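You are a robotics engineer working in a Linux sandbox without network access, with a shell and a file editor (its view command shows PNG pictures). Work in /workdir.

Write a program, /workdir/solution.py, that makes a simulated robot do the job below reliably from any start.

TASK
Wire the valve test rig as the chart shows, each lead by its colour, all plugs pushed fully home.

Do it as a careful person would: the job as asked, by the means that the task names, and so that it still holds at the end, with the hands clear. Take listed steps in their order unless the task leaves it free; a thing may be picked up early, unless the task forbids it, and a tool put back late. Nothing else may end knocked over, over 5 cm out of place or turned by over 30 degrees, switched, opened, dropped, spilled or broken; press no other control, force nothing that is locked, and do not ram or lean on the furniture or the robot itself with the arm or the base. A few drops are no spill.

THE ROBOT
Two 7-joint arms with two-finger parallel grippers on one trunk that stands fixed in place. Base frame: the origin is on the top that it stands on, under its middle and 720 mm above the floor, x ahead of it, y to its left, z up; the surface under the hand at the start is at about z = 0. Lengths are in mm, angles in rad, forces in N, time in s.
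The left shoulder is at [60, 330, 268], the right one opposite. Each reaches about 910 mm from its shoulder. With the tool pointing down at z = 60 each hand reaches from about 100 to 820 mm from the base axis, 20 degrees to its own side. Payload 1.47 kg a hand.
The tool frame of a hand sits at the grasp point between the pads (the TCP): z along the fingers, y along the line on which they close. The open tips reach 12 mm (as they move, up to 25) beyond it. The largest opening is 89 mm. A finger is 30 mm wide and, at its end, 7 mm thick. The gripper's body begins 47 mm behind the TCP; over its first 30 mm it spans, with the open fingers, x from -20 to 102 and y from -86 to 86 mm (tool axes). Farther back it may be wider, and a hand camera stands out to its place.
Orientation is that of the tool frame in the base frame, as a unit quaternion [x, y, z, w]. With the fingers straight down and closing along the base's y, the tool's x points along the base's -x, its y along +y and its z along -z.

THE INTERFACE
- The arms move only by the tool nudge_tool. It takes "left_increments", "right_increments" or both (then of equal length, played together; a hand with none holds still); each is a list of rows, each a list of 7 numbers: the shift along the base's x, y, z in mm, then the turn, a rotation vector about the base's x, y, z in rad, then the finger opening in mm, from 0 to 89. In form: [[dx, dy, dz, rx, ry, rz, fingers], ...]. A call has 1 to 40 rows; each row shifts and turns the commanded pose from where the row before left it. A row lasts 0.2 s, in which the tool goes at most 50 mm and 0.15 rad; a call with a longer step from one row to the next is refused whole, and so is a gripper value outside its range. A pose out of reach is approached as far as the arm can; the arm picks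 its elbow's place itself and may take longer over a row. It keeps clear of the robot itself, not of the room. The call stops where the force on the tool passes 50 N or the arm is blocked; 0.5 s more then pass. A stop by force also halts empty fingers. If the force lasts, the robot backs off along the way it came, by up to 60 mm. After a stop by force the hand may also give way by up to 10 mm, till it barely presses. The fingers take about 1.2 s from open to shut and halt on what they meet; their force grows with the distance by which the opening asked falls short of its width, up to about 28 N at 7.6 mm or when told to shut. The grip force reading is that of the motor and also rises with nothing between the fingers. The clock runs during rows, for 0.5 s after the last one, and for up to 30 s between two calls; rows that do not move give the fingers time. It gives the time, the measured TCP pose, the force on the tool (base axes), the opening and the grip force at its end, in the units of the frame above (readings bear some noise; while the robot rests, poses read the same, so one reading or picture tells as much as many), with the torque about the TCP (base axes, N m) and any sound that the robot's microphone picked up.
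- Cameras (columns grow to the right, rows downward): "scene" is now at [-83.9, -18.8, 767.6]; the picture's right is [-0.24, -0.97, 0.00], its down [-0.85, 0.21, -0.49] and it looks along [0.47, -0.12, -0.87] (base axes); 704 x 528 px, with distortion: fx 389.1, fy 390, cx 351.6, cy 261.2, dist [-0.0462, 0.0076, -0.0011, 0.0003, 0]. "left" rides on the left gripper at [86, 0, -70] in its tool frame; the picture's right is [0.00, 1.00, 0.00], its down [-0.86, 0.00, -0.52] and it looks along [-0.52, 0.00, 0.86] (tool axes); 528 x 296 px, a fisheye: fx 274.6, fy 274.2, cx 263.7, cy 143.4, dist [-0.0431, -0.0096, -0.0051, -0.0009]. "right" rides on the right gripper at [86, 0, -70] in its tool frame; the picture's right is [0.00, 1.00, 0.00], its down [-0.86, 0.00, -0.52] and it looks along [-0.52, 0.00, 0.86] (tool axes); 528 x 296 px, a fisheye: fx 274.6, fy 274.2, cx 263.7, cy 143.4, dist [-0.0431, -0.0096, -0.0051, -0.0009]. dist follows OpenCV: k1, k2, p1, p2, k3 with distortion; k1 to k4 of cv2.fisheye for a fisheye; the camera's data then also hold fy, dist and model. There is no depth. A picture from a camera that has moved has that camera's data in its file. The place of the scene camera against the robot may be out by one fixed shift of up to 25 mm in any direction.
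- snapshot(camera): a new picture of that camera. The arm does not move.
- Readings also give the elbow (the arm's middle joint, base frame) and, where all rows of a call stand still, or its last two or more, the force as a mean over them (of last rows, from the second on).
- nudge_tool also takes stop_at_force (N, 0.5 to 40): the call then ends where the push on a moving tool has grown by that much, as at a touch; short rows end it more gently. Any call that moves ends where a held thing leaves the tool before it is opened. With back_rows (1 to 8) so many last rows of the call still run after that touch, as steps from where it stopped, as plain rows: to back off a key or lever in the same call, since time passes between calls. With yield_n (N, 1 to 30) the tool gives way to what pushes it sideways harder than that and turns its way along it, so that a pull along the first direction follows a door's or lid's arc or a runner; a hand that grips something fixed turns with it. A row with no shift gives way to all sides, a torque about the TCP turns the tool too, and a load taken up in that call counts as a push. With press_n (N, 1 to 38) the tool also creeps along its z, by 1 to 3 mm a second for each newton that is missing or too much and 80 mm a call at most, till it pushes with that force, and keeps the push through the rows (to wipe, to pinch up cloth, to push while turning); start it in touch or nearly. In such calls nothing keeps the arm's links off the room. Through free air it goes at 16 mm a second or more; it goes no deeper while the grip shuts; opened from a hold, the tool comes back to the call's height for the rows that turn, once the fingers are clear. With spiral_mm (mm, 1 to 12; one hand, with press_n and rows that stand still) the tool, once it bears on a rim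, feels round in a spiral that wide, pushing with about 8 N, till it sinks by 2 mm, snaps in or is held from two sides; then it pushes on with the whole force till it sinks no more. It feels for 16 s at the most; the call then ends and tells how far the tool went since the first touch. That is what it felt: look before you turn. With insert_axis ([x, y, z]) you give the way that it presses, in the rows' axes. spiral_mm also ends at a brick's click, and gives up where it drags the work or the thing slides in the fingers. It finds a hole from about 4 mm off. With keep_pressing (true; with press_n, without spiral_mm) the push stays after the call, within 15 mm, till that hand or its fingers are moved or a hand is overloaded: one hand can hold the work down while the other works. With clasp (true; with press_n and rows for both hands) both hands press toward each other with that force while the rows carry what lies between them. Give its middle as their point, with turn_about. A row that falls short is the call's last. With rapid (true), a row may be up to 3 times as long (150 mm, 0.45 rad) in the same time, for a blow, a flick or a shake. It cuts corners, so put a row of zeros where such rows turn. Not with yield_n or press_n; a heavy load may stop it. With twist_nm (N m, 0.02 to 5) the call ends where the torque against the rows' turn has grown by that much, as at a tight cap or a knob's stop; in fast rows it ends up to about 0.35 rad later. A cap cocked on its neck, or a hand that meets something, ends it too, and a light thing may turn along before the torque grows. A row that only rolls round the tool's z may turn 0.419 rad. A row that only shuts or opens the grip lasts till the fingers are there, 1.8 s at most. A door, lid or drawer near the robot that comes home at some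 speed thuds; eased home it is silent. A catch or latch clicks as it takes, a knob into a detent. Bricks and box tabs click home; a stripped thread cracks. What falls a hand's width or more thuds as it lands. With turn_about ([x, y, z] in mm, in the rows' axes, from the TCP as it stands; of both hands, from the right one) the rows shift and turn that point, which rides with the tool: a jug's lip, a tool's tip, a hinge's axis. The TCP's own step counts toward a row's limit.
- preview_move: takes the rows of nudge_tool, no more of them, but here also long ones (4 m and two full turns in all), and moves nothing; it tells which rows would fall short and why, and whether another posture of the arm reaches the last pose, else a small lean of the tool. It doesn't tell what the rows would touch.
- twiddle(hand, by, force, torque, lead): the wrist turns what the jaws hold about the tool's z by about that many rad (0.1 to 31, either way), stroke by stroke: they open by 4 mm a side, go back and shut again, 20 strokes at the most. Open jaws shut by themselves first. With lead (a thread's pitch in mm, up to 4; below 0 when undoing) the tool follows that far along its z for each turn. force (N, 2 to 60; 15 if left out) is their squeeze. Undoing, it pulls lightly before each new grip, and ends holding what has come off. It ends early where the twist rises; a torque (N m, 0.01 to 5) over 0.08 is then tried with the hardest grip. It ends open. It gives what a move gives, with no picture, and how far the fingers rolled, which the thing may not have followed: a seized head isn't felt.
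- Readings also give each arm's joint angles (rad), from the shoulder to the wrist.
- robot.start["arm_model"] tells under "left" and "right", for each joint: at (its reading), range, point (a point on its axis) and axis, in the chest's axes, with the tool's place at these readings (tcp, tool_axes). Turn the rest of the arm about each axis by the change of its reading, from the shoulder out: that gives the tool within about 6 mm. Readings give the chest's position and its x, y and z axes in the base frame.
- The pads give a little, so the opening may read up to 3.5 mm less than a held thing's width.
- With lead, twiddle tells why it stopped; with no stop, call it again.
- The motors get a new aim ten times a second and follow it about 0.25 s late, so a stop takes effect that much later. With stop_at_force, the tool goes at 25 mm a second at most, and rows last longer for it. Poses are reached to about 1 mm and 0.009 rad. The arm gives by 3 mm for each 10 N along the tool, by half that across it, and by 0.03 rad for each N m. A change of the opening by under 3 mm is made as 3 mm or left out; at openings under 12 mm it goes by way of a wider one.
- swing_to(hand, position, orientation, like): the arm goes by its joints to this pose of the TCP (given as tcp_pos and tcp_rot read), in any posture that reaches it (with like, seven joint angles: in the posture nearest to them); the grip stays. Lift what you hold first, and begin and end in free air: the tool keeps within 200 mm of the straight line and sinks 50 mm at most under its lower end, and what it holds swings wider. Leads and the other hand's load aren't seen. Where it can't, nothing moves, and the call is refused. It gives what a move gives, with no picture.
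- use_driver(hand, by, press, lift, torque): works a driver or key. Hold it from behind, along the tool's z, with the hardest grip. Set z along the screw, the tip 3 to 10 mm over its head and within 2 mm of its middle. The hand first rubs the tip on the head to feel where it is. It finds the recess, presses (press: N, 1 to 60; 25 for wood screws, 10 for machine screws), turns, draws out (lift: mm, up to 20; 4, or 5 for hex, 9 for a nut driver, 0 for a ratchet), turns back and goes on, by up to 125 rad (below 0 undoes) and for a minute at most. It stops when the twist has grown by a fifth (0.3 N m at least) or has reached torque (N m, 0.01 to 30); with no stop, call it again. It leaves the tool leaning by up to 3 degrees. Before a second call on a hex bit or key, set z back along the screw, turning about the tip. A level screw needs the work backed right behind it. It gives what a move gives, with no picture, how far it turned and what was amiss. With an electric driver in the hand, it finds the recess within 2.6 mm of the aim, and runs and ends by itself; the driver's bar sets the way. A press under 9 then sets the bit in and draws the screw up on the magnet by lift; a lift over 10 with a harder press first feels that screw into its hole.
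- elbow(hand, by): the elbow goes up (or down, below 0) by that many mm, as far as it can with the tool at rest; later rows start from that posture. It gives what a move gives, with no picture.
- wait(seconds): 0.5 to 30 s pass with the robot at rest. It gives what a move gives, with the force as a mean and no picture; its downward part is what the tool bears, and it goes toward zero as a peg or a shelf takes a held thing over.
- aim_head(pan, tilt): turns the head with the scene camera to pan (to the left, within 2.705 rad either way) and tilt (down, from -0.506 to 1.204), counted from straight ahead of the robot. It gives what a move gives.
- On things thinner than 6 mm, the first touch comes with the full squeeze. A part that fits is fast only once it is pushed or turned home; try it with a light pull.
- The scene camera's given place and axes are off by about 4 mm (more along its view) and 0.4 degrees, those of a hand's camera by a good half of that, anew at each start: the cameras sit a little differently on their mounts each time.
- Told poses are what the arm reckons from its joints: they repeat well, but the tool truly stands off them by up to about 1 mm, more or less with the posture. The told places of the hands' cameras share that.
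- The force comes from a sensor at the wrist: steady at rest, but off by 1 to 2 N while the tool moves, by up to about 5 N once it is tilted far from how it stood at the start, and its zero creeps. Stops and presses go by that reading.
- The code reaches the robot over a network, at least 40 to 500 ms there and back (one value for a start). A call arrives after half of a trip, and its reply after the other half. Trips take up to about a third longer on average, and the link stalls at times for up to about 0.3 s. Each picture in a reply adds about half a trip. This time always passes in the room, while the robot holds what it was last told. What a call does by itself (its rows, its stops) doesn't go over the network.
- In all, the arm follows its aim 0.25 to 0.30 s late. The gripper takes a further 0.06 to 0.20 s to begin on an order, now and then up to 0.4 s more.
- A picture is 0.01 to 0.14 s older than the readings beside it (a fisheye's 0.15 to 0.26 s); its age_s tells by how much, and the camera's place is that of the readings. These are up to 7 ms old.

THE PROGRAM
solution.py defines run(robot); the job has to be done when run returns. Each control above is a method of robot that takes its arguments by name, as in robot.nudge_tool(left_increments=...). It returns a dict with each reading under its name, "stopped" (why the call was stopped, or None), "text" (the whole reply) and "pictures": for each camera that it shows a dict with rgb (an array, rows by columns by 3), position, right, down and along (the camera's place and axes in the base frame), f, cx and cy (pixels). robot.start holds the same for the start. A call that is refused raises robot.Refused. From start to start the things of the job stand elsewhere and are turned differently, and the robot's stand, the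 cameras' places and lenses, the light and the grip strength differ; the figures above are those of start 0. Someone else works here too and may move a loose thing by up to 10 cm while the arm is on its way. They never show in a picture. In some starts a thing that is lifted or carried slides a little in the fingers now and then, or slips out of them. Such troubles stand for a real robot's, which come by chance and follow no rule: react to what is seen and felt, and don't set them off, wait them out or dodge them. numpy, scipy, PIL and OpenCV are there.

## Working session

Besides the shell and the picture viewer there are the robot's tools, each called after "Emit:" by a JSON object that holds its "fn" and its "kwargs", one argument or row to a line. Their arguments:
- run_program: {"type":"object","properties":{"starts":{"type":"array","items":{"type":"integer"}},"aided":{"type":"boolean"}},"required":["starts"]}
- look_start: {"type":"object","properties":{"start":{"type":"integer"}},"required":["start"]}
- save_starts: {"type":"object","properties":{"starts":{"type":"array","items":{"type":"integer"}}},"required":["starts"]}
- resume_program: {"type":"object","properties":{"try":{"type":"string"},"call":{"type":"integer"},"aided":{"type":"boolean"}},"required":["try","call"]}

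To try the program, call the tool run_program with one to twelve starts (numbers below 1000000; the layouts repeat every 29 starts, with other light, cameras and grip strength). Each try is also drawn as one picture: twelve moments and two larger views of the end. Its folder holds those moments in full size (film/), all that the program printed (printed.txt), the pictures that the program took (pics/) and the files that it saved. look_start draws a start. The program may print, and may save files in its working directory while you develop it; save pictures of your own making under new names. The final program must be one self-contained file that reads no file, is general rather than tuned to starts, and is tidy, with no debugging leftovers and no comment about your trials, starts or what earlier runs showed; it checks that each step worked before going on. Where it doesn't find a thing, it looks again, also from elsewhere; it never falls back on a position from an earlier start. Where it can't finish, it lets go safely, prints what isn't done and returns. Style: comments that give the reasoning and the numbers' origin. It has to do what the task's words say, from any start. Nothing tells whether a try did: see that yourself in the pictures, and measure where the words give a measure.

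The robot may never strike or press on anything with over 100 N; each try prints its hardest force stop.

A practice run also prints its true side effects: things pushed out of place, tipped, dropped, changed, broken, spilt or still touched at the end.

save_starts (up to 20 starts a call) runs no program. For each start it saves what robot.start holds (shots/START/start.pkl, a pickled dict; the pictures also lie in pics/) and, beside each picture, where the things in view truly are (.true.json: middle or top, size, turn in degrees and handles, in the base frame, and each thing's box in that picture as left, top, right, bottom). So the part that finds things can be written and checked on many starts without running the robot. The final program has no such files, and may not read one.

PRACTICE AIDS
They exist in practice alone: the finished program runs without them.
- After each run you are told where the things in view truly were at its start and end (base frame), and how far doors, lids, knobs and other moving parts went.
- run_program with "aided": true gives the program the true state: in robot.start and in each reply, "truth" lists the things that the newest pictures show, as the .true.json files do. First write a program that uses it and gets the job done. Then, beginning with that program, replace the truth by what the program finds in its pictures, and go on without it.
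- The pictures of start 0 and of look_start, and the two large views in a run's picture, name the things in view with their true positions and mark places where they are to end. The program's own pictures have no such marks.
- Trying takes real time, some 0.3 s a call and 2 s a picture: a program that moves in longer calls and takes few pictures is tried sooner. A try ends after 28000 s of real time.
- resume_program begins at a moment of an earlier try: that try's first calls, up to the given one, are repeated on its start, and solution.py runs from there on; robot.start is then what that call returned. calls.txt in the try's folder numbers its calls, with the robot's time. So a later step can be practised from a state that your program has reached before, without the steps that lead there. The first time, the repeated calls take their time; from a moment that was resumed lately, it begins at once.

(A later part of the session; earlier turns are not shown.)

Emit:
{"fn": "run_program", "kwargs": {
  "starts": [16,22,9,19,13,11,18,4],
  "aided": true
}}

```text
start 16: the program ran to its end; ended at 1793 s after 1246 calls; force stops 0; side effects: none; picture: runs/025_start16/film.png
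truly, at the start (base frame, mm): black lead middle [252.0, -381.0, 3.0]; black plug middle [268.0, -193.0, 8.0], turned 5.0 degrees; black plug middle [234.0, -568.0, 8.0], turned 37.0 degrees; black lead middle [147.0, 1.0, 3.0]; black plug middle [121.0, -185.0, 8.0], turned 156.0 degrees; black plug middle [172.0, 188.0, 8.0], turned 164.0 degrees; red lead middle [342.0, 92.0, 3.0]; red plug middle [343.0, -86.0, 7.0], turned 175.0 degrees; red plug middle [337.0, 271.0, 7.0], turned 166.0 degrees; red lead middle [174.0, -351.0, 3.0]; red plug middle [210.0, -177.0, 7.0], turned 43.0 degrees; red plug middle [136.0, -525.0, 7.0], turned 29.0 degrees; teal lead middle [289.0, 167.0, 3.0]; teal plug middle [280.0, -13.0, 7.0], turned 15.0 degrees; teal plug middle [296.0, 347.0, 7.0], turned 172.0 degrees; yellow lead middle [324.0, -300.0, 3.0]
truly, at the end (base frame, mm): black lead middle [269.0, -278.0, 32.0]; black plug middle [369.0, -205.0, 40.0], turned 90.0 degrees; black plug middle [369.0, -365.0, 40.0], turned -88.0 degrees; black lead middle [276.0, -7.0, 27.0]; black plug middle [369.0, -115.0, 40.0], turned -93.0 degrees; black plug middle [369.0, 90.0, 40.0], turned 87.0 degrees; red lead middle [268.0, 7.0, 25.0]; red plug middle [358.0, -26.0, 39.0], turned 102.0 degrees; red plug middle [359.0, 45.0, 40.0], turned 89.0 degrees; red lead middle [269.0, -248.0, 24.0]; red plug middle [359.0, -160.0, 40.0], turned 79.0 degrees; red plug middle [359.0, -320.0, 40.0], turned -94.0 degrees; teal lead middle [288.0, 56.0, 29.0]; teal plug middle [361.0, -70.0, 40.0], turned -107.0 degrees; teal plug middle [361.0, 177.0, 40.0], turned -87.0 degrees; yellow lead middle [301.0, -296.0, 15.0]
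DRIVE B: no room for the fingers
DRIVE B: the lead is not where it was seen
LIGHT: a finger came down on something
DRIVE A: the right arm cannot go that way
DRIVE A: the right arm cannot go that way
DRIVE A: the right arm cannot go that way
VALVE A HEAT: no room for the fingers
VALVE A HEAT: no room for the fingers
VALVE B HEAT: the right arm cannot go that way
VALVE A DRIVE: the left arm cannot go that way
VALVE A DRIVE: the left arm cannot go that way
DRIVE B: a finger came down on something
DRIVE A: the right arm cannot go that way
DRIVE A: the right arm cannot go that way
Not plugged in: CAMERA TRIGGER

start 22: the program ran to its end; ended at 158 s after 118 calls; force stops 0; side effects: none; picture: runs/025_start22/film.png
truly, at the start (base frame, mm): black lead middle [172.0, -187.0, 3.0]; black plug middle [193.0, 2.0, 8.0], turned 0.0 degrees; black plug middle [166.0, -374.0, 8.0], turned 78.0 degrees; black lead middle [167.0, 127.0, 3.0]; black plug middle [150.0, -60.0, 8.0], turned 161.0 degrees; black plug middle [182.0, 316.0, 8.0], turned 167.0 degrees; red lead middle [383.0, 166.0, 3.0]; red plug middle [393.0, -12.0, 7.0], turned 166.0 degrees; red plug middle [370.0, 344.0, 7.0], turned 171.0 degrees; red lead middle [205.0, -270.0, 3.0]; red plug middle [194.0, -92.0, 7.0], turned 63.0 degrees; red plug middle [215.0, -448.0, 7.0], turned 43.0 degrees; teal lead middle [389.0, 283.0, 4.0]; teal plug middle [376.0, 105.0, 7.0], turned 90.0 degrees; teal plug middle [374.0, 462.0, 7.0], turned 179.0 degrees; yellow lead middle [340.0, -195.0, 3.0]
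truly, at the end (base frame, mm): black lead middle [172.0, -187.0, 3.0]; black plug middle [193.0, 2.0, 8.0], turned 0.0 degrees; black plug middle [166.0, -374.0, 8.0], turned 78.0 degrees; black lead middle [167.0, 127.0, 3.0]; black plug middle [150.0, -60.0, 8.0], turned 161.0 degrees; black plug middle [182.0, 316.0, 8.0], turned 167.0 degrees; red lead middle [342.0, 181.0, 7.0]; red plug middle [358.0, 29.0, 7.0], turned -126.0 degrees; red plug middle [369.0, 352.0, 7.0], turned 9.0 degrees; red lead middle [205.0, -270.0, 3.0]; red plug middle [194.0, -92.0, 7.0], turned 63.0 degrees; red plug middle [215.0, -448.0, 7.0], turned 43.0 degrees; teal lead middle [360.0, 290.0, 14.0]; teal plug middle [327.0, 117.0, 7.0], turned 174.0 degrees; teal plug middle [358.0, 463.0, 7.0], turned 15.0 degrees; yellow lead middle [340.0, -195.0, 3.0]
HEAT A: a finger came down on something
HEAT A: the left arm cannot go that way
Stopped: the left arm cannot go that way
Not plugged in: TRIGGER, DRIVE B, LIGHT, DRIVE A, HEAT B, VALVE A HEAT, VALVE B HEAT, VALVE A DRIVE, VALVE B DRIVE, LIGHT POWER, CAMERA TRIGGER, HEAT A

start 9: the program ran to its end; ended at 1727 s after 1401 calls; force stops 0; side effects: none; picture: runs/025_start9/film.png
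truly, at the start (base frame, mm): black lead middle [252.0, -153.0, 3.0]; black plug middle [230.0, 34.0, 8.0], turned 16.0 degrees; black plug middle [272.0, -341.0, 8.0], turned 49.0 degrees; black lead middle [180.0, 377.0, 3.0]; black plug middle [174.0, 189.0, 8.0], turned 163.0 degrees; black plug middle [183.0, 566.0, 8.0], turned 170.0 degrees; red lead middle [352.0, 404.0, 3.0]; red plug middle [332.0, 228.0, 7.0], turned 168.0 degrees; red plug middle [370.0, 582.0, 7.0], turned 159.0 degrees; red lead middle [162.0, -80.0, 3.0]; red plug middle [144.0, 97.0, 7.0], turned 61.0 degrees; red plug middle [178.0, -258.0, 7.0], turned 46.0 degrees; teal lead middle [257.0, 334.0, 3.0]; teal plug middle [248.0, 153.0, 7.0], turned 15.0 degrees; teal plug middle [264.0, 514.0, 7.0], turned 172.0 degrees; yellow lead middle [345.0, -128.0, 3.0]
truly, at the end (base frame, mm): black lead middle [270.0, -45.0, 23.0]; black plug middle [369.0, 44.0, 40.0], turned 86.0 degrees; black plug middle [369.0, -115.0, 40.0], turned 91.0 degrees; black lead middle [276.0, 241.0, 28.0]; black plug middle [369.0, 135.0, 40.0], turned 91.0 degrees; black plug middle [369.0, 339.0, 40.0], turned -87.0 degrees; red lead middle [281.0, 293.0, 14.0]; red plug middle [316.0, 169.0, 7.0], turned -174.0 degrees; red plug middle [359.0, 295.0, 40.0], turned 74.0 degrees; red lead middle [270.0, 1.0, 23.0]; red plug middle [359.0, 89.0, 40.0], turned 80.0 degrees; red plug middle [358.0, -70.0, 39.0], turned 107.0 degrees; teal lead middle [287.0, 305.0, 35.0]; teal plug middle [361.0, 180.0, 40.0], turned 89.0 degrees; teal plug middle [361.0, 427.0, 40.0], turned 87.0 degrees; yellow lead middle [304.0, -253.0, 18.0]
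HEAT A: the left arm cannot go that way
HEAT A: the left arm cannot go that way
TRIGGER: the fingers did not take hold cleanly
TRIGGER: a finger came down on something
TRIGGER: no room for the fingers
LIGHT: the left arm cannot go that way
LIGHT: the left arm cannot go that way
VALVE B HEAT: the right arm cannot go that way
VALVE B HEAT: the right arm cannot go that way
VALVE B HEAT: the right arm cannot go that way
VALVE B DRIVE: the right arm cannot go that way
VALVE B DRIVE: the right arm cannot go that way
VALVE B DRIVE: the right arm cannot go that way
HEAT A: the left arm cannot go that way
HEAT A: the left arm cannot go that way
HEAT A: the left arm cannot go that way
TRIGGER: the right arm cannot go that way
TRIGGER: the right arm cannot go that way
TRIGGER: a finger came down on something
Not plugged in: HEAT A, TRIGGER

start 19: the program ran to its end; ended at 231 s after 147 calls; force stops 0; side effects: none; picture: runs/025_start19/film.png
truly, at the start (base frame, mm): black lead middle [252.0, -441.0, 3.0]; black plug middle [268.0, -253.0, 8.0], turned 2.0 degrees; black plug middle [236.0, -629.0, 8.0], turned 13.0 degrees; black lead middle [119.0, -49.0, 3.0]; black plug middle [80.0, -233.0, 8.0], turned 153.0 degrees; black plug middle [155.0, 136.0, 8.0], turned 160.0 degrees; red lead middle [342.0, -51.0, 3.0]; red plug middle [342.0, -228.0, 7.0], turned 175.0 degrees; red plug middle [340.0, 128.0, 7.0], turned 165.0 degrees; red lead middle [189.0, -326.0, 3.0]; red plug middle [203.0, -149.0, 7.0], turned 51.0 degrees; red plug middle [174.0, -504.0, 7.0], turned 36.0 degrees; teal lead middle [325.0, 124.0, 3.0]; teal plug middle [286.0, -53.0, 7.0], turned 6.0 degrees; teal plug middle [363.0, 300.0, 7.0], turned 162.0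 degrees; yellow lead middle [291.0, -342.0, 3.0]
truly, at the end (base frame, mm): black lead middle [252.0, -441.0, 3.0]; black plug middle [268.0, -253.0, 8.0], turned 7.0 degrees; black plug middle [236.0, -629.0, 8.0], turned 7.0 degrees; black lead middle [119.0, -49.0, 3.0]; black plug middle [80.0, -233.0, 8.0], turned 153.0 degrees; black plug middle [155.0, 136.0, 8.0], turned 160.0 degrees; red lead middle [342.0, -51.0, 3.0]; red plug middle [342.0, -228.0, 7.0], turned 174.0 degrees; red plug middle [340.0, 128.0, 7.0], turned 165.0 degrees; red lead middle [189.0, -326.0, 3.0]; red plug middle [203.0, -149.0, 7.0], turned 51.0 degrees; red plug middle [174.0, -504.0, 7.0], turned 36.0 degrees; teal lead middle [325.0, 124.0, 3.0]; teal plug middle [286.0, -53.0, 7.0], turned 6.0 degrees; teal plug middle [363.0, 300.0, 7.0], turned 162.0 degrees; yellow lead middle [255.0, -366.0, 6.0]
HEAT A: a finger came down on something
HEAT A: a finger came down on something
HEAT A: a finger came down on something
Stopped: the left arm cannot go that way
Not plugged in: TRIGGER, DRIVE B, LIGHT, DRIVE A, HEAT B, VALVE A HEAT, VALVE B HEAT, VALVE A DRIVE, VALVE B DRIVE, LIGHT POWER, CAMERA TRIGGER, HEAT A

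start 13: the program ran to its end; ended at 1086 s after 930 calls; force stops 0; side effects: none; picture: runs/025_start13/film.png
truly, at the start (base frame, mm): black lead middle [301.0, -430.0, 3.0]; black plug middle [310.0, -242.0, 8.0], turned 1.0 degrees; black plug middle [291.0, -618.0, 8.0], turned 38.0 degrees; black lead middle [160.0, 38.0, 3.0]; black plug middle [194.0, -147.0, 8.0], turned 175.0 degrees; black plug middle [123.0, 223.0, 8.0], turned -178.0 degrees; red lead middle [383.0, 144.0, 4.0]; red plug middle [369.0, -33.0, 7.0], turned -18.0 degrees; red plug middle [396.0, 322.0, 7.0], turned 175.0 degrees; red lead middle [273.0, -350.0, 3.0]; red plug middle [272.0, -171.0, 7.0], turned 62.0 degrees; red plug middle [272.0, -528.0, 7.0], turned 40.0 degrees; teal lead middle [362.0, 58.0, 3.0]; teal plug middle [388.0, -120.0, 7.0], turned 35.0 degrees; teal plug middle [335.0, 237.0, 7.0], turned -177.0 degrees; yellow lead middle [331.0, -292.0, 3.0]
truly, at the end (base frame, mm): black lead middle [322.0, -301.0, 24.0]; black plug middle [419.0, -205.0, 40.0], turned -90.0 degrees; black plug middle [419.0, -365.0, 40.0], turned -91.0 degrees; black lead middle [325.0, -8.0, 28.0]; black plug middle [417.0, -115.0, 40.0], turned -92.0 degrees; black plug middle [419.0, 90.0, 40.0], turned -88.0 degrees; red lead middle [314.0, 23.0, 24.0]; red plug middle [409.0, -25.0, 40.0], turned -90.0 degrees; red plug middle [409.0, 45.0, 40.0], turned -89.0 degrees; red lead middle [319.0, -249.0, 25.0]; red plug middle [409.0, -160.0, 40.0], turned 85.0 degrees; red plug middle [409.0, -320.0, 40.0], turned -95.0 degrees; teal lead middle [340.0, 54.0, 27.0]; teal plug middle [411.0, -70.0, 40.0], turned -93.0 degrees; teal plug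 middle [411.0, 177.0, 40.0], turned 47.0 degrees; yellow lead middle [327.0, -355.0, 23.0]
HEAT A: no room for the fingers
TRIGGER: a finger came down on something
DRIVE B: no room for the fingers
All twelve plugs are home.

start 11: the program ran to its end; ended at 1101 s after 799 calls; force stops 0; side effects: none; picture: runs/025_start11/film.png
truly, at the start (base frame, mm): black lead middle [241.0, -225.0, 8.0]; black plug middle [288.0, -42.0, 8.0], turned 169.0 degrees; black plug middle [190.0, -406.0, 8.0], turned -16.0 degrees; black lead middle [346.0, 332.0, 3.0]; black plug middle [342.0, 144.0, 8.0], turned 164.0 degrees; black plug middle [346.0, 521.0, 8.0], turned 171.0 degrees; red lead middle [384.0, 261.0, 3.0]; red plug middle [390.0, 83.0, 7.0], turned 177.0 degrees; red plug middle [375.0, 439.0, 7.0], turned 167.0 degrees; red lead middle [274.0, -116.0, 3.0]; red plug middle [336.0, 51.0, 7.0], turned 113.0 degrees; red plug middle [210.0, -283.0, 7.0], turned -18.0 degrees; teal lead middle [277.0, 262.0, 3.0]; teal plug middle [268.0, 81.0, 7.0], turned 15.0 degrees; teal plug middle [284.0, 442.0, 7.0], turned 172.0 degrees; yellow lead middle [396.0, -276.0, 3.0]
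truly, at the end (base frame, mm): black lead middle [275.0, -153.0, 17.0]; black plug middle [419.0, -56.0, 40.0], turned -89.0 degrees; black plug middle [185.0, -317.0, 8.0], turned 156.0 degrees; black lead middle [296.0, 213.0, 15.0]; black plug middle [351.0, 96.0, 8.0], turned -110.0 degrees; black plug middle [419.0, 240.0, 40.0], turned 89.0 degrees; red lead middle [261.0, 183.0, 14.0]; red plug middle [409.0, 124.0, 40.0], turned 93.0 degrees; red plug middle [235.0, 322.0, 7.0], turned -22.0 degrees; red lead middle [285.0, -115.0, 15.0]; red plug middle [409.0, -10.0, 40.0], turned -84.0 degrees; red plug middle [216.0, -277.0, 7.0], turned 164.0 degrees; teal lead middle [289.0, 172.0, 13.0]; teal plug middle [411.0, 79.0, 40.0], turned 123.0 degrees; teal plug middle [275.0, 336.0, 7.0], turned 170.0 degrees; yellow lead middle [317.0, -217.0, 14.0]
DRIVE B: no room for the fingers
DRIVE A: the lead is not where it was seen
DRIVE A: the lead is not where it was seen
VALVE A HEAT: no room for the fingers
VALVE A HEAT: the left arm cannot go that way
VALVE A HEAT: no room for the fingers
VALVE B HEAT: the right arm cannot go that way
VALVE B HEAT: the right arm cannot go that way
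VALVE B DRIVE: the lead is not where it was seen
VALVE B DRIVE: the lead is not where it was seen
VALVE B DRIVE: the lead is not where it was seen
LIGHT POWER: no room for the fingers
CAMERA TRIGGER: no room for the fingers
CAMERA TRIGGER: no room for the fingers
DRIVE A: no room for the fingers
Stopped: the left arm cannot go that way
Not plugged in: VALVE B HEAT, LIGHT POWER, DRIVE A, VALVE A HEAT, VALVE B DRIVE, CAMERA TRIGGER

start 18: the program ran to its end; ended at 858 s after 752 calls; force stops 0; side effects: none; picture: runs/025_start18/film.png
truly, at the start (base frame, mm): black lead middle [319.0, -373.0, 3.0]; black plug middle [310.0, -184.0, 8.0], turned 12.0 degrees; black plug middle [325.0, -561.0, 8.0], turned 45.0 degrees; black lead middle [146.0, 61.0, 3.0]; black plug middle [164.0, -126.0, 8.0], turned 170.0 degrees; black plug middle [125.0, 249.0, 8.0], turned 177.0 degrees; red lead middle [399.0, 154.0, 5.0]; red plug middle [361.0, -22.0, 7.0], turned 161.0 degrees; red plug middle [458.0, 321.0, 7.0], turned -10.0 degrees; red lead middle [217.0, -396.0, 3.0]; red plug middle [169.0, -224.0, 7.0], turned 71.0 degrees; red plug middle [263.0, -568.0, 7.0], turned 56.0 degrees; teal lead middle [355.0, 89.0, 3.0]; teal plug middle [350.0, -92.0, 7.0], turned 163.0 degrees; teal plug middle [385.0, 267.0, 7.0], turned 170.0 degrees; yellow lead middle [368.0, -358.0, 3.0]
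truly, at the end (base frame, mm): black lead middle [320.0, -294.0, 24.0]; black plug middle [419.0, -205.0, 40.0], turned 88.0 degrees; black plug middle [419.0, -365.0, 40.0], turned -92.0 degrees; black lead middle [326.0, -9.0, 27.0]; black plug middle [419.0, -115.0, 40.0], turned -92.0 degrees; black plug middle [419.0, 90.0, 40.0], turned -87.0 degrees; red lead middle [342.0, 85.0, 34.0]; red plug middle [409.0, -25.0, 40.0], turned -91.0 degrees; red plug middle [365.0, 224.0, 10.0], turned -158.0 degrees; red lead middle [319.0, -248.0, 27.0]; red plug middle [409.0, -160.0, 40.0], turned 82.0 degrees; red plug middle [409.0, -320.0, 40.0], turned -100.0 degrees; teal lead middle [337.0, 52.0, 27.0]; teal plug middle [411.0, -70.0, 40.0], turned -120.0 degrees; teal plug middle [411.0, 177.0, 39.0], turned -86.0 degrees; yellow lead middle [327.0, -357.0, 24.0]
LIGHT POWER: no room for the fingers
Not plugged in: VALVE A HEAT

start 4: the program ran to its end; ended at 1431 s after 1082 calls; force stops 0; side effects: none; picture: runs/025_start4/film.png
truly, at the start (base frame, mm): black lead middle [305.0, -277.0, 3.0]; black plug middle [309.0, -88.0, 8.0], turned 7.0 degrees; black plug middle [299.0, -465.0, 8.0], turned 43.0 degrees; black lead middle [160.0, 193.0, 3.0]; black plug middle [108.0, 12.0, 8.0], turned 148.0 degrees; black plug middle [210.0, 375.0, 8.0], turned 156.0 degrees; red lead middle [355.0, 278.0, 3.0]; red plug middle [338.0, 101.0, 7.0], turned 169.0 degrees; red plug middle [369.0, 456.0, 7.0], turned 160.0 degrees; red lead middle [223.0, -210.0, 3.0]; red plug middle [267.0, -37.0, 7.0], turned 43.0 degrees; red plug middle [178.0, -382.0, 7.0], turned 26.0 degrees; teal lead middle [246.0, 218.0, 3.0]; teal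 plug middle [222.0, 38.0, 7.0], turned 11.0 degrees; teal plug middle [269.0, 396.0, 7.0], turned 167.0 degrees; yellow lead middle [313.0, -134.0, 3.0]
truly, at the end (base frame, mm): black lead middle [319.0, -145.0, 23.0]; black plug middle [417.0, -56.0, 40.0], turned -85.0 degrees; black plug middle [419.0, -215.0, 40.0], turned -96.0 degrees; black lead middle [326.0, 141.0, 29.0]; black plug middle [419.0, 35.0, 40.0], turned 106.0 degrees; black plug middle [419.0, 240.0, 40.0], turned 95.0 degrees; red lead middle [314.0, 175.0, 22.0]; red plug middle [409.0, 124.0, 40.0], turned -93.0 degrees; red plug middle [409.0, 195.0, 40.0], turned -89.0 degrees; red lead middle [246.0, -62.0, 14.0]; red plug middle [409.0, -11.0, 40.0], turned -65.0 degrees; red plug middle [131.0, -182.0, 7.0], turned 153.0 degrees; teal lead middle [339.0, 204.0, 27.0]; teal plug middle [411.0, 80.0, 40.0], turned 93.0 degrees; teal plug middle [411.0, 327.0, 40.0], turned -90.0 degrees; yellow lead middle [356.0, -81.0, 25.0]
VALVE B HEAT: the right arm cannot go that way
VALVE B HEAT: the right arm cannot go that way
VALVE A DRIVE: the left arm cannot go that way
VALVE A DRIVE: the left arm cannot go that way
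CAMERA TRIGGER: the lead is not where it was seen
CAMERA TRIGGER: the lead is not where it was seen
VALVE B HEAT: the right arm cannot go that way
VALVE B HEAT: the right arm cannot go that way
VALVE B HEAT: the right arm cannot go that way
VALVE B HEAT: the right arm cannot go that way
VALVE B HEAT: the right arm cannot go that way
VALVE B HEAT: the right arm cannot go that way
VALVE B HEAT: the right arm cannot go that way
VALVE B HEAT: the right arm cannot go that way
VALVE B HEAT: the right arm cannot go that way
VALVE B HEAT: the right arm cannot go that way
VALVE B HEAT: the right arm cannot go that way
VALVE B HEAT: the right arm cannot go that way
VALVE B HEAT: the right arm cannot go that way
Not plugged in: CAMERA TRIGGER, VALVE B HEAT
```

```bash
cd /workdir && for s in 16 22 9 19 11 4; do echo == $s; grep -B1 REFUSED runs/025_start$s/log.txt | grep -v '^--' | sed -E 's/ F \[.* op / op /; s/\[ +/[/g; s/  +/ /g' | cut -c1-210 | head -14; done; grep -h REFUSED runs/025_*/log.txt | cut -d' ' -f4- | sort | uniq -c
```

```text
== 16
384 take<connect snap right
384 travel<take swing_to REFUSED it found no way there; nothing moved
399 take<connect snap right
399 travel<take swing_to REFUSED it found no way there; nothing moved
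412 t598 approach<take r swing -> [379.2 -6.1 444.2] [41.7 -16.9 -71.6] op 16.8 g 0.0 gap 152 q4 2.35 q7 -1.32 Q 0.15,-0.66,0.33,2.35,-1.99,-0.30,-1.32 
412 approach<take swing_to REFUSED it found no way there; nothing moved
545 t787 travel<tow r swing -> [181.9 -390.4 54.1] [104.3 0. -32. ] op 3.2 g 27.8 gap 140 q4 2.98 q7 0.08 Q -1.36,-0.44,0.60,2.98,0.53,1.14,0.08 
545 travel<tow swing_to REFUSED it found no way there; nothing moved
657 take<connect snap left
657 travel<take swing_to REFUSED it found no way there; nothing moved
672 take<connect snap left
672 travel<take swing_to REFUSED it found no way there; nothing moved
909 t1317 approach<take r swing -> [379. -1.9 441.4] [41.8 -13.4 -71.6] op 16.8 g 0.1 gap 156 q4 2.34 q7 -1.26 Q 0.19,-0.64,0.30,2.34,-2.00,-0.28,-1.26 
909 approach<take swing_to REFUSED it found no way there; nothing moved
== 22
78 t98 travel<tow l swing -> [360.9 51.9 54.1] [-38.5 0. -32.1] op 3.6 g 27.6 gap 115 q4 2.78 q7 2.40 Q -0.17,0.36,1.16,2.78,0.89,-0.57,2.40 
78 travel<tow swing_to REFUSED it found no way there; nothing moved
116 t158 let_go<work l nudge [0. 0. 25.] -> [308.5 78.2 55. ] [-36.9 0. -31.9] op 24.0 g 0.1 gap 62 q4 2.77 q7 1.68 Q -0.45,-0.55,1.64,2.77,2.19,0.26,1.68 
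116 park<let_go swing_to REFUSED it found no way there; nothing moved
== 9
104 t128 travel<connect l swing -> [297. 214.7 102.4] [-70. 0. -10.2] op 14.0 g 28.0 gap 122 q4 2.98 q7 1.75 Q -0.13,-0.72,0.61,2.98,0.76,0.81,1.75 
104 travel<connect swing_to REFUSED it found no way there; nothing moved
137 t168 travel<connect l swing -> [297.4 212.5 102.2] [-72.4 -0.1 -10.2] op 14.0 g 27.7 gap 114 q4 2.97 q7 1.69 Q -0.17,-0.72,0.66,2.97,0.79,0.83,1.69 
137 travel<connect swing_to REFUSED it found no way there; nothing moved
298 t365 travel<tow l swing -> [239. 198. 51.3] [86.6 0.1 -5.8] op 3.6 g 28.0 gap 153 q4 3.04 q7 -1.26 Q 0.12,-0.56,0.77,3.04,0.50,0.67,-1.26 
298 travel<tow swing_to REFUSED it found no way there; nothing moved
331 t410 travel<tow l swing -> [239. 197.7 51.4] [86.5 0.1 -5.6] op 3.6 g 28.2 gap 153 q4 3.04 q7 -1.26 Q 0.13,-0.56,0.76,3.04,0.51,0.67,-1.26 
331 travel<tow swing_to REFUSED it found no way there; nothing moved
567 take<connect snap right
567 travel<take swing_to REFUSED it found no way there; nothing moved
582 take<connect snap right
582 travel<take swing_to REFUSED it found no way there; nothing moved
597 t738 approach<take r swing -> [189.5 -143.3 249.8] [73. -0.2 -6. ] op 16.7 g 0.1 gap 67 q4 2.43 q7 -1.24 Q -0.42,-0.78,0.76,2.43,-2.52,-1.33,-1.24 
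597 approach<take swing_to REFUSED it found no way there; nothing moved
== 19
146 t231 park<let_go l swing -> [238.4 -233.5 102.9] [-93.6 0. -5.8] op 17.6 g 0.2 gap 19 q4 1.80 q7 2.70 Q 1.31,0.48,-0.06,1.80,0.09,0.78,2.70 
146 park<let_go swing_to REFUSED it found no way there; nothing moved
== 11
517 t704 travel<tow l swing -> [190.9 214.9 51.1] [-127.2 -0. -5.7] op 3.7 g 27.4 gap 96 q4 2.83 q7 -2.49 Q -0.76,-0.29,1.08,2.83,-2.49,-0.59,-2.49 
517 travel<tow swing_to REFUSED it found no way there; nothing moved
558 t767 approach<take r swing -> [446.3 -180.1 321.8] [-67.7 53. -11.9] op 23.7 g 0.1 gap 44 q4 2.44 q7 0.68 Q -0.64,-0.76,0.64,2.44,-2.12,-0.55,0.68 
558 approach<take swing_to REFUSED it found no way there; nothing moved
571 t788 approach<take r swing -> [445.9 -177.1 322.1] [-67.1 53.4 -11.9] op 23.7 g 0.1 gap 47 q4 2.44 q7 0.67 Q -0.62,-0.76,0.63,2.44,-2.12,-0.54,0.67 
571 approach<take swing_to REFUSED it found no way there; nothing moved
795 t1100 park<let_go l swing -> [218.7 281.2 103.1] [-112.5 0.1 -5.7] op 17.7 g 0.1 gap 80 q4 2.79 q7 -2.53 Q -0.87,-0.44,0.76,2.79,-2.60,-0.81,-2.53 
795 park<let_go swing_to REFUSED it found no way there; nothing moved
== 4
458 t563 approach<take r swing -> [424.9 -158. 356.3] [-84.3 51.5 9.7] op 24.8 g 0.1 gap 76 q4 2.33 q7 0.96 Q -0.48,-0.69,0.50,2.33,-2.26,-0.66,0.96 
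458 approach<take swing_to REFUSED it found no way there; nothing moved
471 t584 approach<take r swing -> [425.4 -159.9 355.7] [-85. 51.2 9.8] op 24.8 g 0.1 gap 74 q4 2.33 q7 0.97 Q -0.49,-0.69,0.51,2.33,-2.27,-0.66,0.97 
471 approach<take swing_to REFUSED it found no way there; nothing moved
514 t648 approach<take l swing -> [444.1 203.9 359.5] [78.7 -52.8 0.3] op 23.7 g 0.0 gap 77 q4 2.32 q7 0.87 Q -0.52,-0.66,0.45,2.32,-2.32,-0.62,0.87 
514 approach<take swing_to REFUSED it found no way there; nothing moved
527 t668 approach<take l swing -> [443. 202.4 358.8] [78.6 -52.9 0.7] op 23.7 g 0.0 gap 78 q4 2.33 q7 0.85 Q -0.51,-0.66,0.45,2.33,-2.31,-0.62,0.85 
527 approach<take swing_to REFUSED it found no way there; nothing moved
716 t908 approach<take r swing -> [198.3 -240.1 250.3] [-111.6 0.1 -10.1] op 23.7 g 0.1 gap 48 q4 2.44 q7 1.88 Q -0.59,-0.74,0.77,2.44,-2.81,-1.36,1.88 
716 approach<take swing_to REFUSED it found no way there; nothing moved
730 t930 approach<take r swing -> [424. -133. 313.8] [-80.2 52.3 4.3] op 23.7 g 0.1 gap 64 q4 2.43 q7 0.91 Q -0.50,-0.73,0.64,2.43,-2.15,-0.54,0.91 
730 approach<take swing_to REFUSED it found no way there; nothing moved
829 t1063 approach<take r swing -> [395.5 -102.3 305.9] [-84.5 49.5 13.1] op 23.7 g 0.1 gap 80 q4 2.46 q7 0.98 Q -0.39,-0.73,0.61,2.46,-2.15,-0.57,0.98 
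829 approach<take swing_to REFUSED it found no way there; nothing moved
     47 REFUSED it found no way there; nothing moved
```

```bash
cd /workdir && grep -i -m3 refus runs/025_start22/calls.txt; ls runs/025_start22; grep -h INSPECT runs/025_*/log.txt | awk '{printf "%s ", $0; if (NR%4==0) print ""}' | sed 's/INSPECT//g'
```

```text
calls.txt
film
film.png
log.txt
meta.pkl
pics
printed.txt
solution.py
 900 VALVE A DRIVE 0.34 12.0  900 VALVE A HEAT 0.38 0.0  900 LIGHT POWER 0.50 -4.0  908 DRIVE A 0.44 -4.0 
 908 HEAT A 0.51 2.5  908 LIGHT 0.38 -4.0  916 DRIVE B 0.41 -3.0  916 HEAT B 0.54 3.0 
 916 TRIGGER 0.57 -3.0  930 VALVE B DRIVE 0.28 -0.5  930 VALVE B HEAT 0.38 3.5  930 CAMERA TRIGGER 0.64 0.5 
 1206 VALVE A DRIVE 0.29 10.0  1206 VALVE A HEAT 0.40 4.0  1206 LIGHT POWER 0.67 -4.0  1216 DRIVE A 0.58 -4.0 
 1216 HEAT A 0.39 0.5  1216 LIGHT 0.44 -4.0  1224 DRIVE B 0.55 -4.0  1224 HEAT B 0.54 4.5 
 1224 TRIGGER 0.56 3.0  1238 VALVE B DRIVE 0.29 -2.0  1238 VALVE B HEAT 0.43 4.5  722 VALVE A DRIVE 0.30 11.5 
 722 LIGHT POWER 0.34 -4.0  730 DRIVE A 0.62 -3.0  730 HEAT A 0.62 5.5  730 LIGHT 0.60 -3.0 
 738 DRIVE B 0.57 -4.0  738 HEAT B 0.57 5.0  738 TRIGGER 0.63 3.0  752 VALVE B DRIVE 0.28 10.5 
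 752 VALVE B HEAT 0.42 3.5  752 CAMERA TRIGGER 0.59 2.0 
```

```bash
cd /workdir; wc -l src/*.py; cat src/a_base.py src/e_plan.py
```

```text
  123 src/a_base.py
  174 src/b_cam.py
  110 src/c_rig.py
  168 src/d_plug.py
  127 src/e_plan.py
  139 src/f_leads.py
  101 src/g_arm.py
  557 src/h_job.py
   69 src/z_debug.py
 1568 total
from functools import cached_property, lru_cache
from itertools import islice, permutations, product

import cv2
import numpy as np
from scipy import ndimage, optimize, sparse
from scipy.sparse import csgraph
from scipy.spatial.distance import cdist
from scipy.spatial.transform import Rotation

HANDS = ("left", "right")
SIDE = {"left": 1.0, "right": -1.0}
X, Y, Z = np.eye(3)


def vec(*values):
    return np.array(values, float)


def unit(v):
    return v / np.linalg.norm(v, axis=-1, keepdims=True)


def wrap(angle):
    return (angle + np.pi) % (2 * np.pi) - np.pi


def turn(axis, angle):
    """Rotation matrix about a unit axis; a stack of them for an array of angles."""
    return Rotation.from_rotvec(np.multiply.outer(angle, axis)).as_matrix()


def heading(yaw):
    return vec(np.cos(yaw), np.sin(yaw), 0.0)


def box_distance(points, boxes):
    """Distance to the nearest of several boxes, each given by its low and high corner."""
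    gaps = (points[..., k, None] - np.clip(points[..., k, None], *boxes[:, :, k].T) for k in range(3))
    return np.sqrt(sum(gap ** 2 for gap in gaps).min(-1))


def behind_boxes(points, eye, boxes):
    """Whether any box stands between the eye and each point."""
    share = (boxes - points[:, None, None]) / (eye - points + 1e-9)[:, None, None]
    return (np.maximum(share.min(2).max(2), 0) < np.minimum(share.max(2).min(2), 1)).any(1)


def segment_distance(points, a, b):
    along = np.clip(((points - a) * (b - a)).sum(-1) / (((b - a) ** 2).sum(-1) + 1e-9), 0, 1)
    return np.linalg.norm(points - a - along[..., None] * (b - a), axis=-1)


def tool_axes(yaw, tilt, roll=0.0):
    """Tool frame for a plug that points along yaw: the fingers close across it and lean
    forward by tilt, the camera is behind it, and roll leans the hand about the plug."""
    return turn(Z, yaw) @ turn(X, roll) @ turn(Y, -tilt) @ np.diag([-1.0, 1.0, -1.0])


# ---------------------------------------------------------------------------- kinematics

# Link offsets with all joints at zero, read off robot.start["arm_model"]. The joints turn
# about z, y, z, y, z, y, z; on the left arm the z joints count the other way.
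UPPER_ARM = vec(52.5, 0.0, 293.0)
FOREARM = vec(-77.5, 0.0, 342.5)
WRIST_TO_TCP = vec(-76.0, 0.0, 246.9)
JOINT_LOW = vec(-3.054, -2.024, -3.054, -0.052, -3.054, -1.658, -3.054)
JOINT_HIGH = vec(3.054, 2.059, 3.054, 3.159, 3.054, 3.106, 3.054)


def shoulder(hand):
    return vec(60.0, 330.0 * SIDE[hand], 268.0)


def forward(hand, joints):
    """Elbow, wrist, TCP and tool axes for rows of seven joint angles."""
    q = np.atleast_2d(joints) * np.where(np.arange(7) % 2, 1.0, -SIDE[hand])
    frame = turn(Z, q[:, 0]) @ turn(Y, q[:, 1]) @ turn(Z, q[:, 2])
    elbow = shoulder(hand) + frame @ UPPER_ARM
    frame = frame @ turn(Y, q[:, 3])
    wrist = elbow + frame @ FOREARM
    frame = frame @ turn(Z, q[:, 4]) @ turn(Y, q[:, 5])
    return elbow, wrist, wrist + frame @ WRIST_TO_TCP, frame @ turn(Z, q[:, 6] + np.pi)


def postures(hand, tcp, axes, step=0.05):
    """All postures that reach a pose, sampled over the last joint. That joint fixes the wrist
    point, the wrist's distance fixes the elbow's bend, and the arm then swivels about the
    shoulder-wrist line until the axes of joints 5 and 6 are square."""
    sign = -SIDE[hand]
    q7 = np.arange(-2.95, 2.951, step)
    frame6 = axes @ turn(Z, -np.pi - sign * q7)
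    line = tcp - frame6 @ WRIST_TO_TCP - shoulder(hand)
    a, b = np.linalg.norm(UPPER_ARM), np.linalg.norm(FOREARM)
    cos_bend = ((line ** 2).sum(1) - a * a - b * b) / (2 * a * b)
    q4 = (np.arccos(np.clip(cos_bend, -1, 1)) + np.arctan2(UPPER_ARM[0], UPPER_ARM[2])
          - np.arctan2(FOREARM[0], FOREARM[2]))
    bend = turn(Y, q4)
    along, local = unit(line), unit(UPPER_ARM + bend @ FOREARM)
    normal = np.cross(local, Y)
    axis5, axis6 = bend[:, :, 2], frame6[:, :, 1]
    lengthwise = (axis6 * along).sum(1)
    e1 = unit(axis6 - lengthwise[:, None] * along)
    cos_swivel = (-(axis5 * local).sum(1) * lengthwise
                  / ((axis5 * normal).sum(1) * (axis6 * e1).sum(1)))
    solvable = (abs(cos_bend) < 1) & (abs(cos_swivel) < 1)
    sin_swivel = np.sqrt(np.clip(1 - cos_swivel ** 2, 0, 1))
    found = []
    for way in (1, -1):
        n = cos_swivel[:, None] * e1 + way * sin_swivel[:, None] * np.cross(along, e1)
        frame3 = (np.stack([along, np.cross(n, along), n], 2)
                  @ np.stack([local, np.broadcast_to(Y, local.shape), normal], 1))
        rest = (frame3 @ bend).transpose(0, 2, 1) @ frame6
        for lean in (1, -1):
            q = np.stack([sign * np.arctan2(lean * frame3[:, 1, 2], lean * frame3[:, 0, 2]),
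                          lean * np.arccos(np.clip(frame3[:, 2, 2], -1, 1)),
                          sign * np.arctan2(lean * frame3[:, 2, 1], -lean * frame3[:, 2, 0]),
                          q4,
                          sign * np.arctan2(-rest[:, 0, 1], rest[:, 1, 1]),
                          np.arctan2(-rest[:, 2, 0], rest[:, 2, 2]),
                          q7], 1)
            found.append(q[solvable & ((q > JOINT_LOW + 0.04) & (q < JOINT_HIGH - 0.04)).all(1)])
    return np.concatenate(found)


# -------------------------------------------------------------------- clearance and paths

# A pose is (x, y, z, yaw, tilt, roll) of the TCP. Along a route yaw is not wrapped, so that it
# also tells which way round the hand turns.

# The shut hand as balls in the tool frame: x, y, z, radius, and how far each moves along y
# for a millimetre of opening.
HAND_BALLS = np.array(
    [[x, y * side, z, r, spread * side] for side in (1, -1) for x, y, z, r, spread in (
        (8, 0, 17, 8, 0.5), (-8, 0, 17, 8, 0.5), (8, 6, -5, 9, 0.5), (-8, 6, -5, 9, 0.5),  # fingers
        (0, 10, -26, 18, 0.5), (0, 39, -50, 19.5, 0.25), (0, 15, -55, 20, 0),              # links
        (0, 33, -80, 22, 0), (0, 16, -115, 38, 0), (-43, 12, -94, 16, 0))]                 # body
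    + [[88, 0, -72, 24, 0], [50, 0, -85, 24, 0], [0, 0, -165, 48, 0]])           # camera, flange
ARM_RADII = vec(60, 60, 80, 62, 62, 60, 60, 75, 70, 55, 52, 66, 30)
COLUMN_RADIUS = 60.0
BODY_RADIUS = 78.0          # the robot itself stops the gripper's axis this far from a column


def moved(pose, shift):
    return pose + np.r_[shift, 0, 0, 0]


def column_gap(points, hands=HANDS):
    return np.min([segment_distance(points, shoulder(hand) * (1, 1, 0), shoulder(hand))
                   for hand in hands], 0) - COLUMN_RADIUS


def hand_gap(rig, pose, opening=OPEN):
    """Least distance from the hand to the fixtures, the mast and the arms' columns."""
    axes = tool_axes(*pose[3:])
    balls = pose[:3] + (HAND_BALLS[:, :3] + HAND_BALLS[:, 4:] * opening * Y) @ axes.T
    return min((np.minimum(rig.gap(balls), column_gap(balls)) - HAND_BALLS[:, 3]).min(),
               column_gap(pose[:3] - 60 * axes[:, 2]) - BODY_RADIUS)


def arm_balls(hand, joints):
    """The middles of ARM_RADII's balls, from the shoulder to the hand's camera. Shoulder, elbow
    and forearm bulge along their joints' axes."""
    elbow, wrist, tcp, axes = forward(hand, joints)
    hinge = turn(Z, -SIDE[hand] * np.atleast_2d(joints)[:, 0]) @ Y
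    across, near = unit(np.cross(elbow - shoulder(hand), wrist - elbow)), (2 * elbow + wrist) / 3
    on_hand = [tcp + axes @ point for point in (-247 * Z, -160 * Z, -60 * Z, vec(88, 0, -72))]
    return np.stack([shoulder(hand) + 75 * hinge, shoulder(hand) - 75 * hinge,
                     (shoulder(hand) + elbow) / 2, elbow + 80 * across, elbow - 80 * across,
                     near + 55 * across, near - 55 * across, (elbow + 2 * wrist) / 3, wrist]
                    + on_hand, 1)


def arm_gap(rig, hand, joints, other):
    """Least distance from an arm's links to the room and to the other arm, which stands at the
    joint angles other."""
    balls, other_hand = arm_balls(hand, joints), HANDS[hand == HANDS[0]]
    links = balls[:, 2:10]
    gap = np.minimum.reduce([rig.gap(links), links[..., 2] - 40, column_gap(links, [other_hand])])
    apart = (cdist(balls.reshape(-1, 3), arm_balls(other_hand, other)[0]) - ARM_RADII).min(1)
    return np.minimum((gap - ARM_RADII[2:10]).min(1),
                      (apart.reshape(balls.shape[:2]) - ARM_RADII).min(1))


def joint_move_is_clear(rig, hand, a, b, other):
    """Whether the joints can go straight from a to b with the hand high above the leads."""
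    joints = np.linspace(a, b, int(abs(b - a).max() / 0.1) + 2)
    balls = arm_balls(hand, joints)[:, 10:]
    room = np.minimum.reduce([rig.gap(balls), column_gap(balls) - 12, balls[..., 2] - 120])
    return (room - ARM_RADII[10:]).min() > 3 and arm_gap(rig, hand, joints, other).min() > 10


def steps(waypoints):
    """Poses along a route, close enough for a swing to keep to a straight line."""
    poses = [waypoints[0]]
    for a, b in zip(waypoints, waypoints[1:]):
        stride = 70 if min(a[2], b[2]) < 160 else 110
        count = int(max(np.linalg.norm((b - a)[:3]) / stride, abs(b - a)[3:].max() / 0.45)) + 1
        poses += list(np.linspace(a, b, count + 1)[1:])
    return poses


@lru_cache(4096)
def rate_postures(rig, hand, pose, other):
    """The usable postures for a pose, and their costs. Cheap is an upright elbow with room round
    it, no joint near its end and a wrist that is not straight."""
    options = postures(hand, vec(*pose[:3]), tool_axes(*pose[3:]))
    options = options[(options[:, 3] < 3.06) & (abs(options[:, 5]) > 0.2)]
    margin = np.minimum(options - JOINT_LOW, JOINT_HIGH - options)
    margin[:, 3] *= 2           # the elbow works close to its end all over this table
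    margin[:, 5] = np.minimum(margin[:, 5], abs(options[:, 5]))
    cost = (8 * (np.maximum(0.5 - margin, 0) ** 2).sum(1) + options ** 2 @ (0.1, 0, 0.1, 0, 0.05, 0, 0)
            + ((566 - forward(hand, options)[0][:, 2]) / 120) ** 2)
    options, cost = options[cost < 9], cost[cost < 9]
    gap = arm_gap(rig, hand, options, other) if len(options) else cost
    return options[gap > 10], (cost + 3 * np.maximum(1 - gap / 50, 0) ** 2)[gap > 10]


def plan_postures(rig, hand, poses, other, start=None, finish=None):
    """The cheapest chain of postures through closely spaced poses, with little joint travel, or
    None. It begins at the joint angles start, and ends where the joints can go straight on to
    finish, if these are given."""
    layers, links, total = [], [], 0.0
    for pose in poses:
        if start is not None and not layers:
            options, cost = start[None], np.zeros(1)
        else:
            options, cost = rate_postures(rig, hand, tuple(pose.round(3)), tuple(other))
        if layers and len(options):
            # With the upper arm upright, joints 1 and 3 trade against each other so fast that
            # the sampled postures lie wider apart.
            limit = 1.5 if len(layers[-1]) == 1 and abs(layers[-1][0, 1]) < 0.25 else 0.75
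            way = total + np.where(cdist(options, layers[-1], "chebyshev") < limit,
                                   3 * cdist(options, layers[-1], "sqeuclidean"), np.inf)
            cost = cost + way.min(1)
            links.append(way.argmin(1))
        if not np.isfinite(cost).any():
            return None
        total = cost
        layers.append(options)
    if finish is not None:
        total = total + 0.1 * ((layers[-1] - finish) ** 2).sum(1)
    for index in np.argsort(total)[:np.isfinite(total).sum():3][:12]:
        if finish is None or joint_move_is_clear(rig, hand, layers[-1][index], finish, other):
            chain = [layers[-1][index]]
            for options, link in zip(layers[-2::-1], links[::-1]):
                index = link[index]
                chain.append(options[index])
            return chain[::-1]
    return None
```

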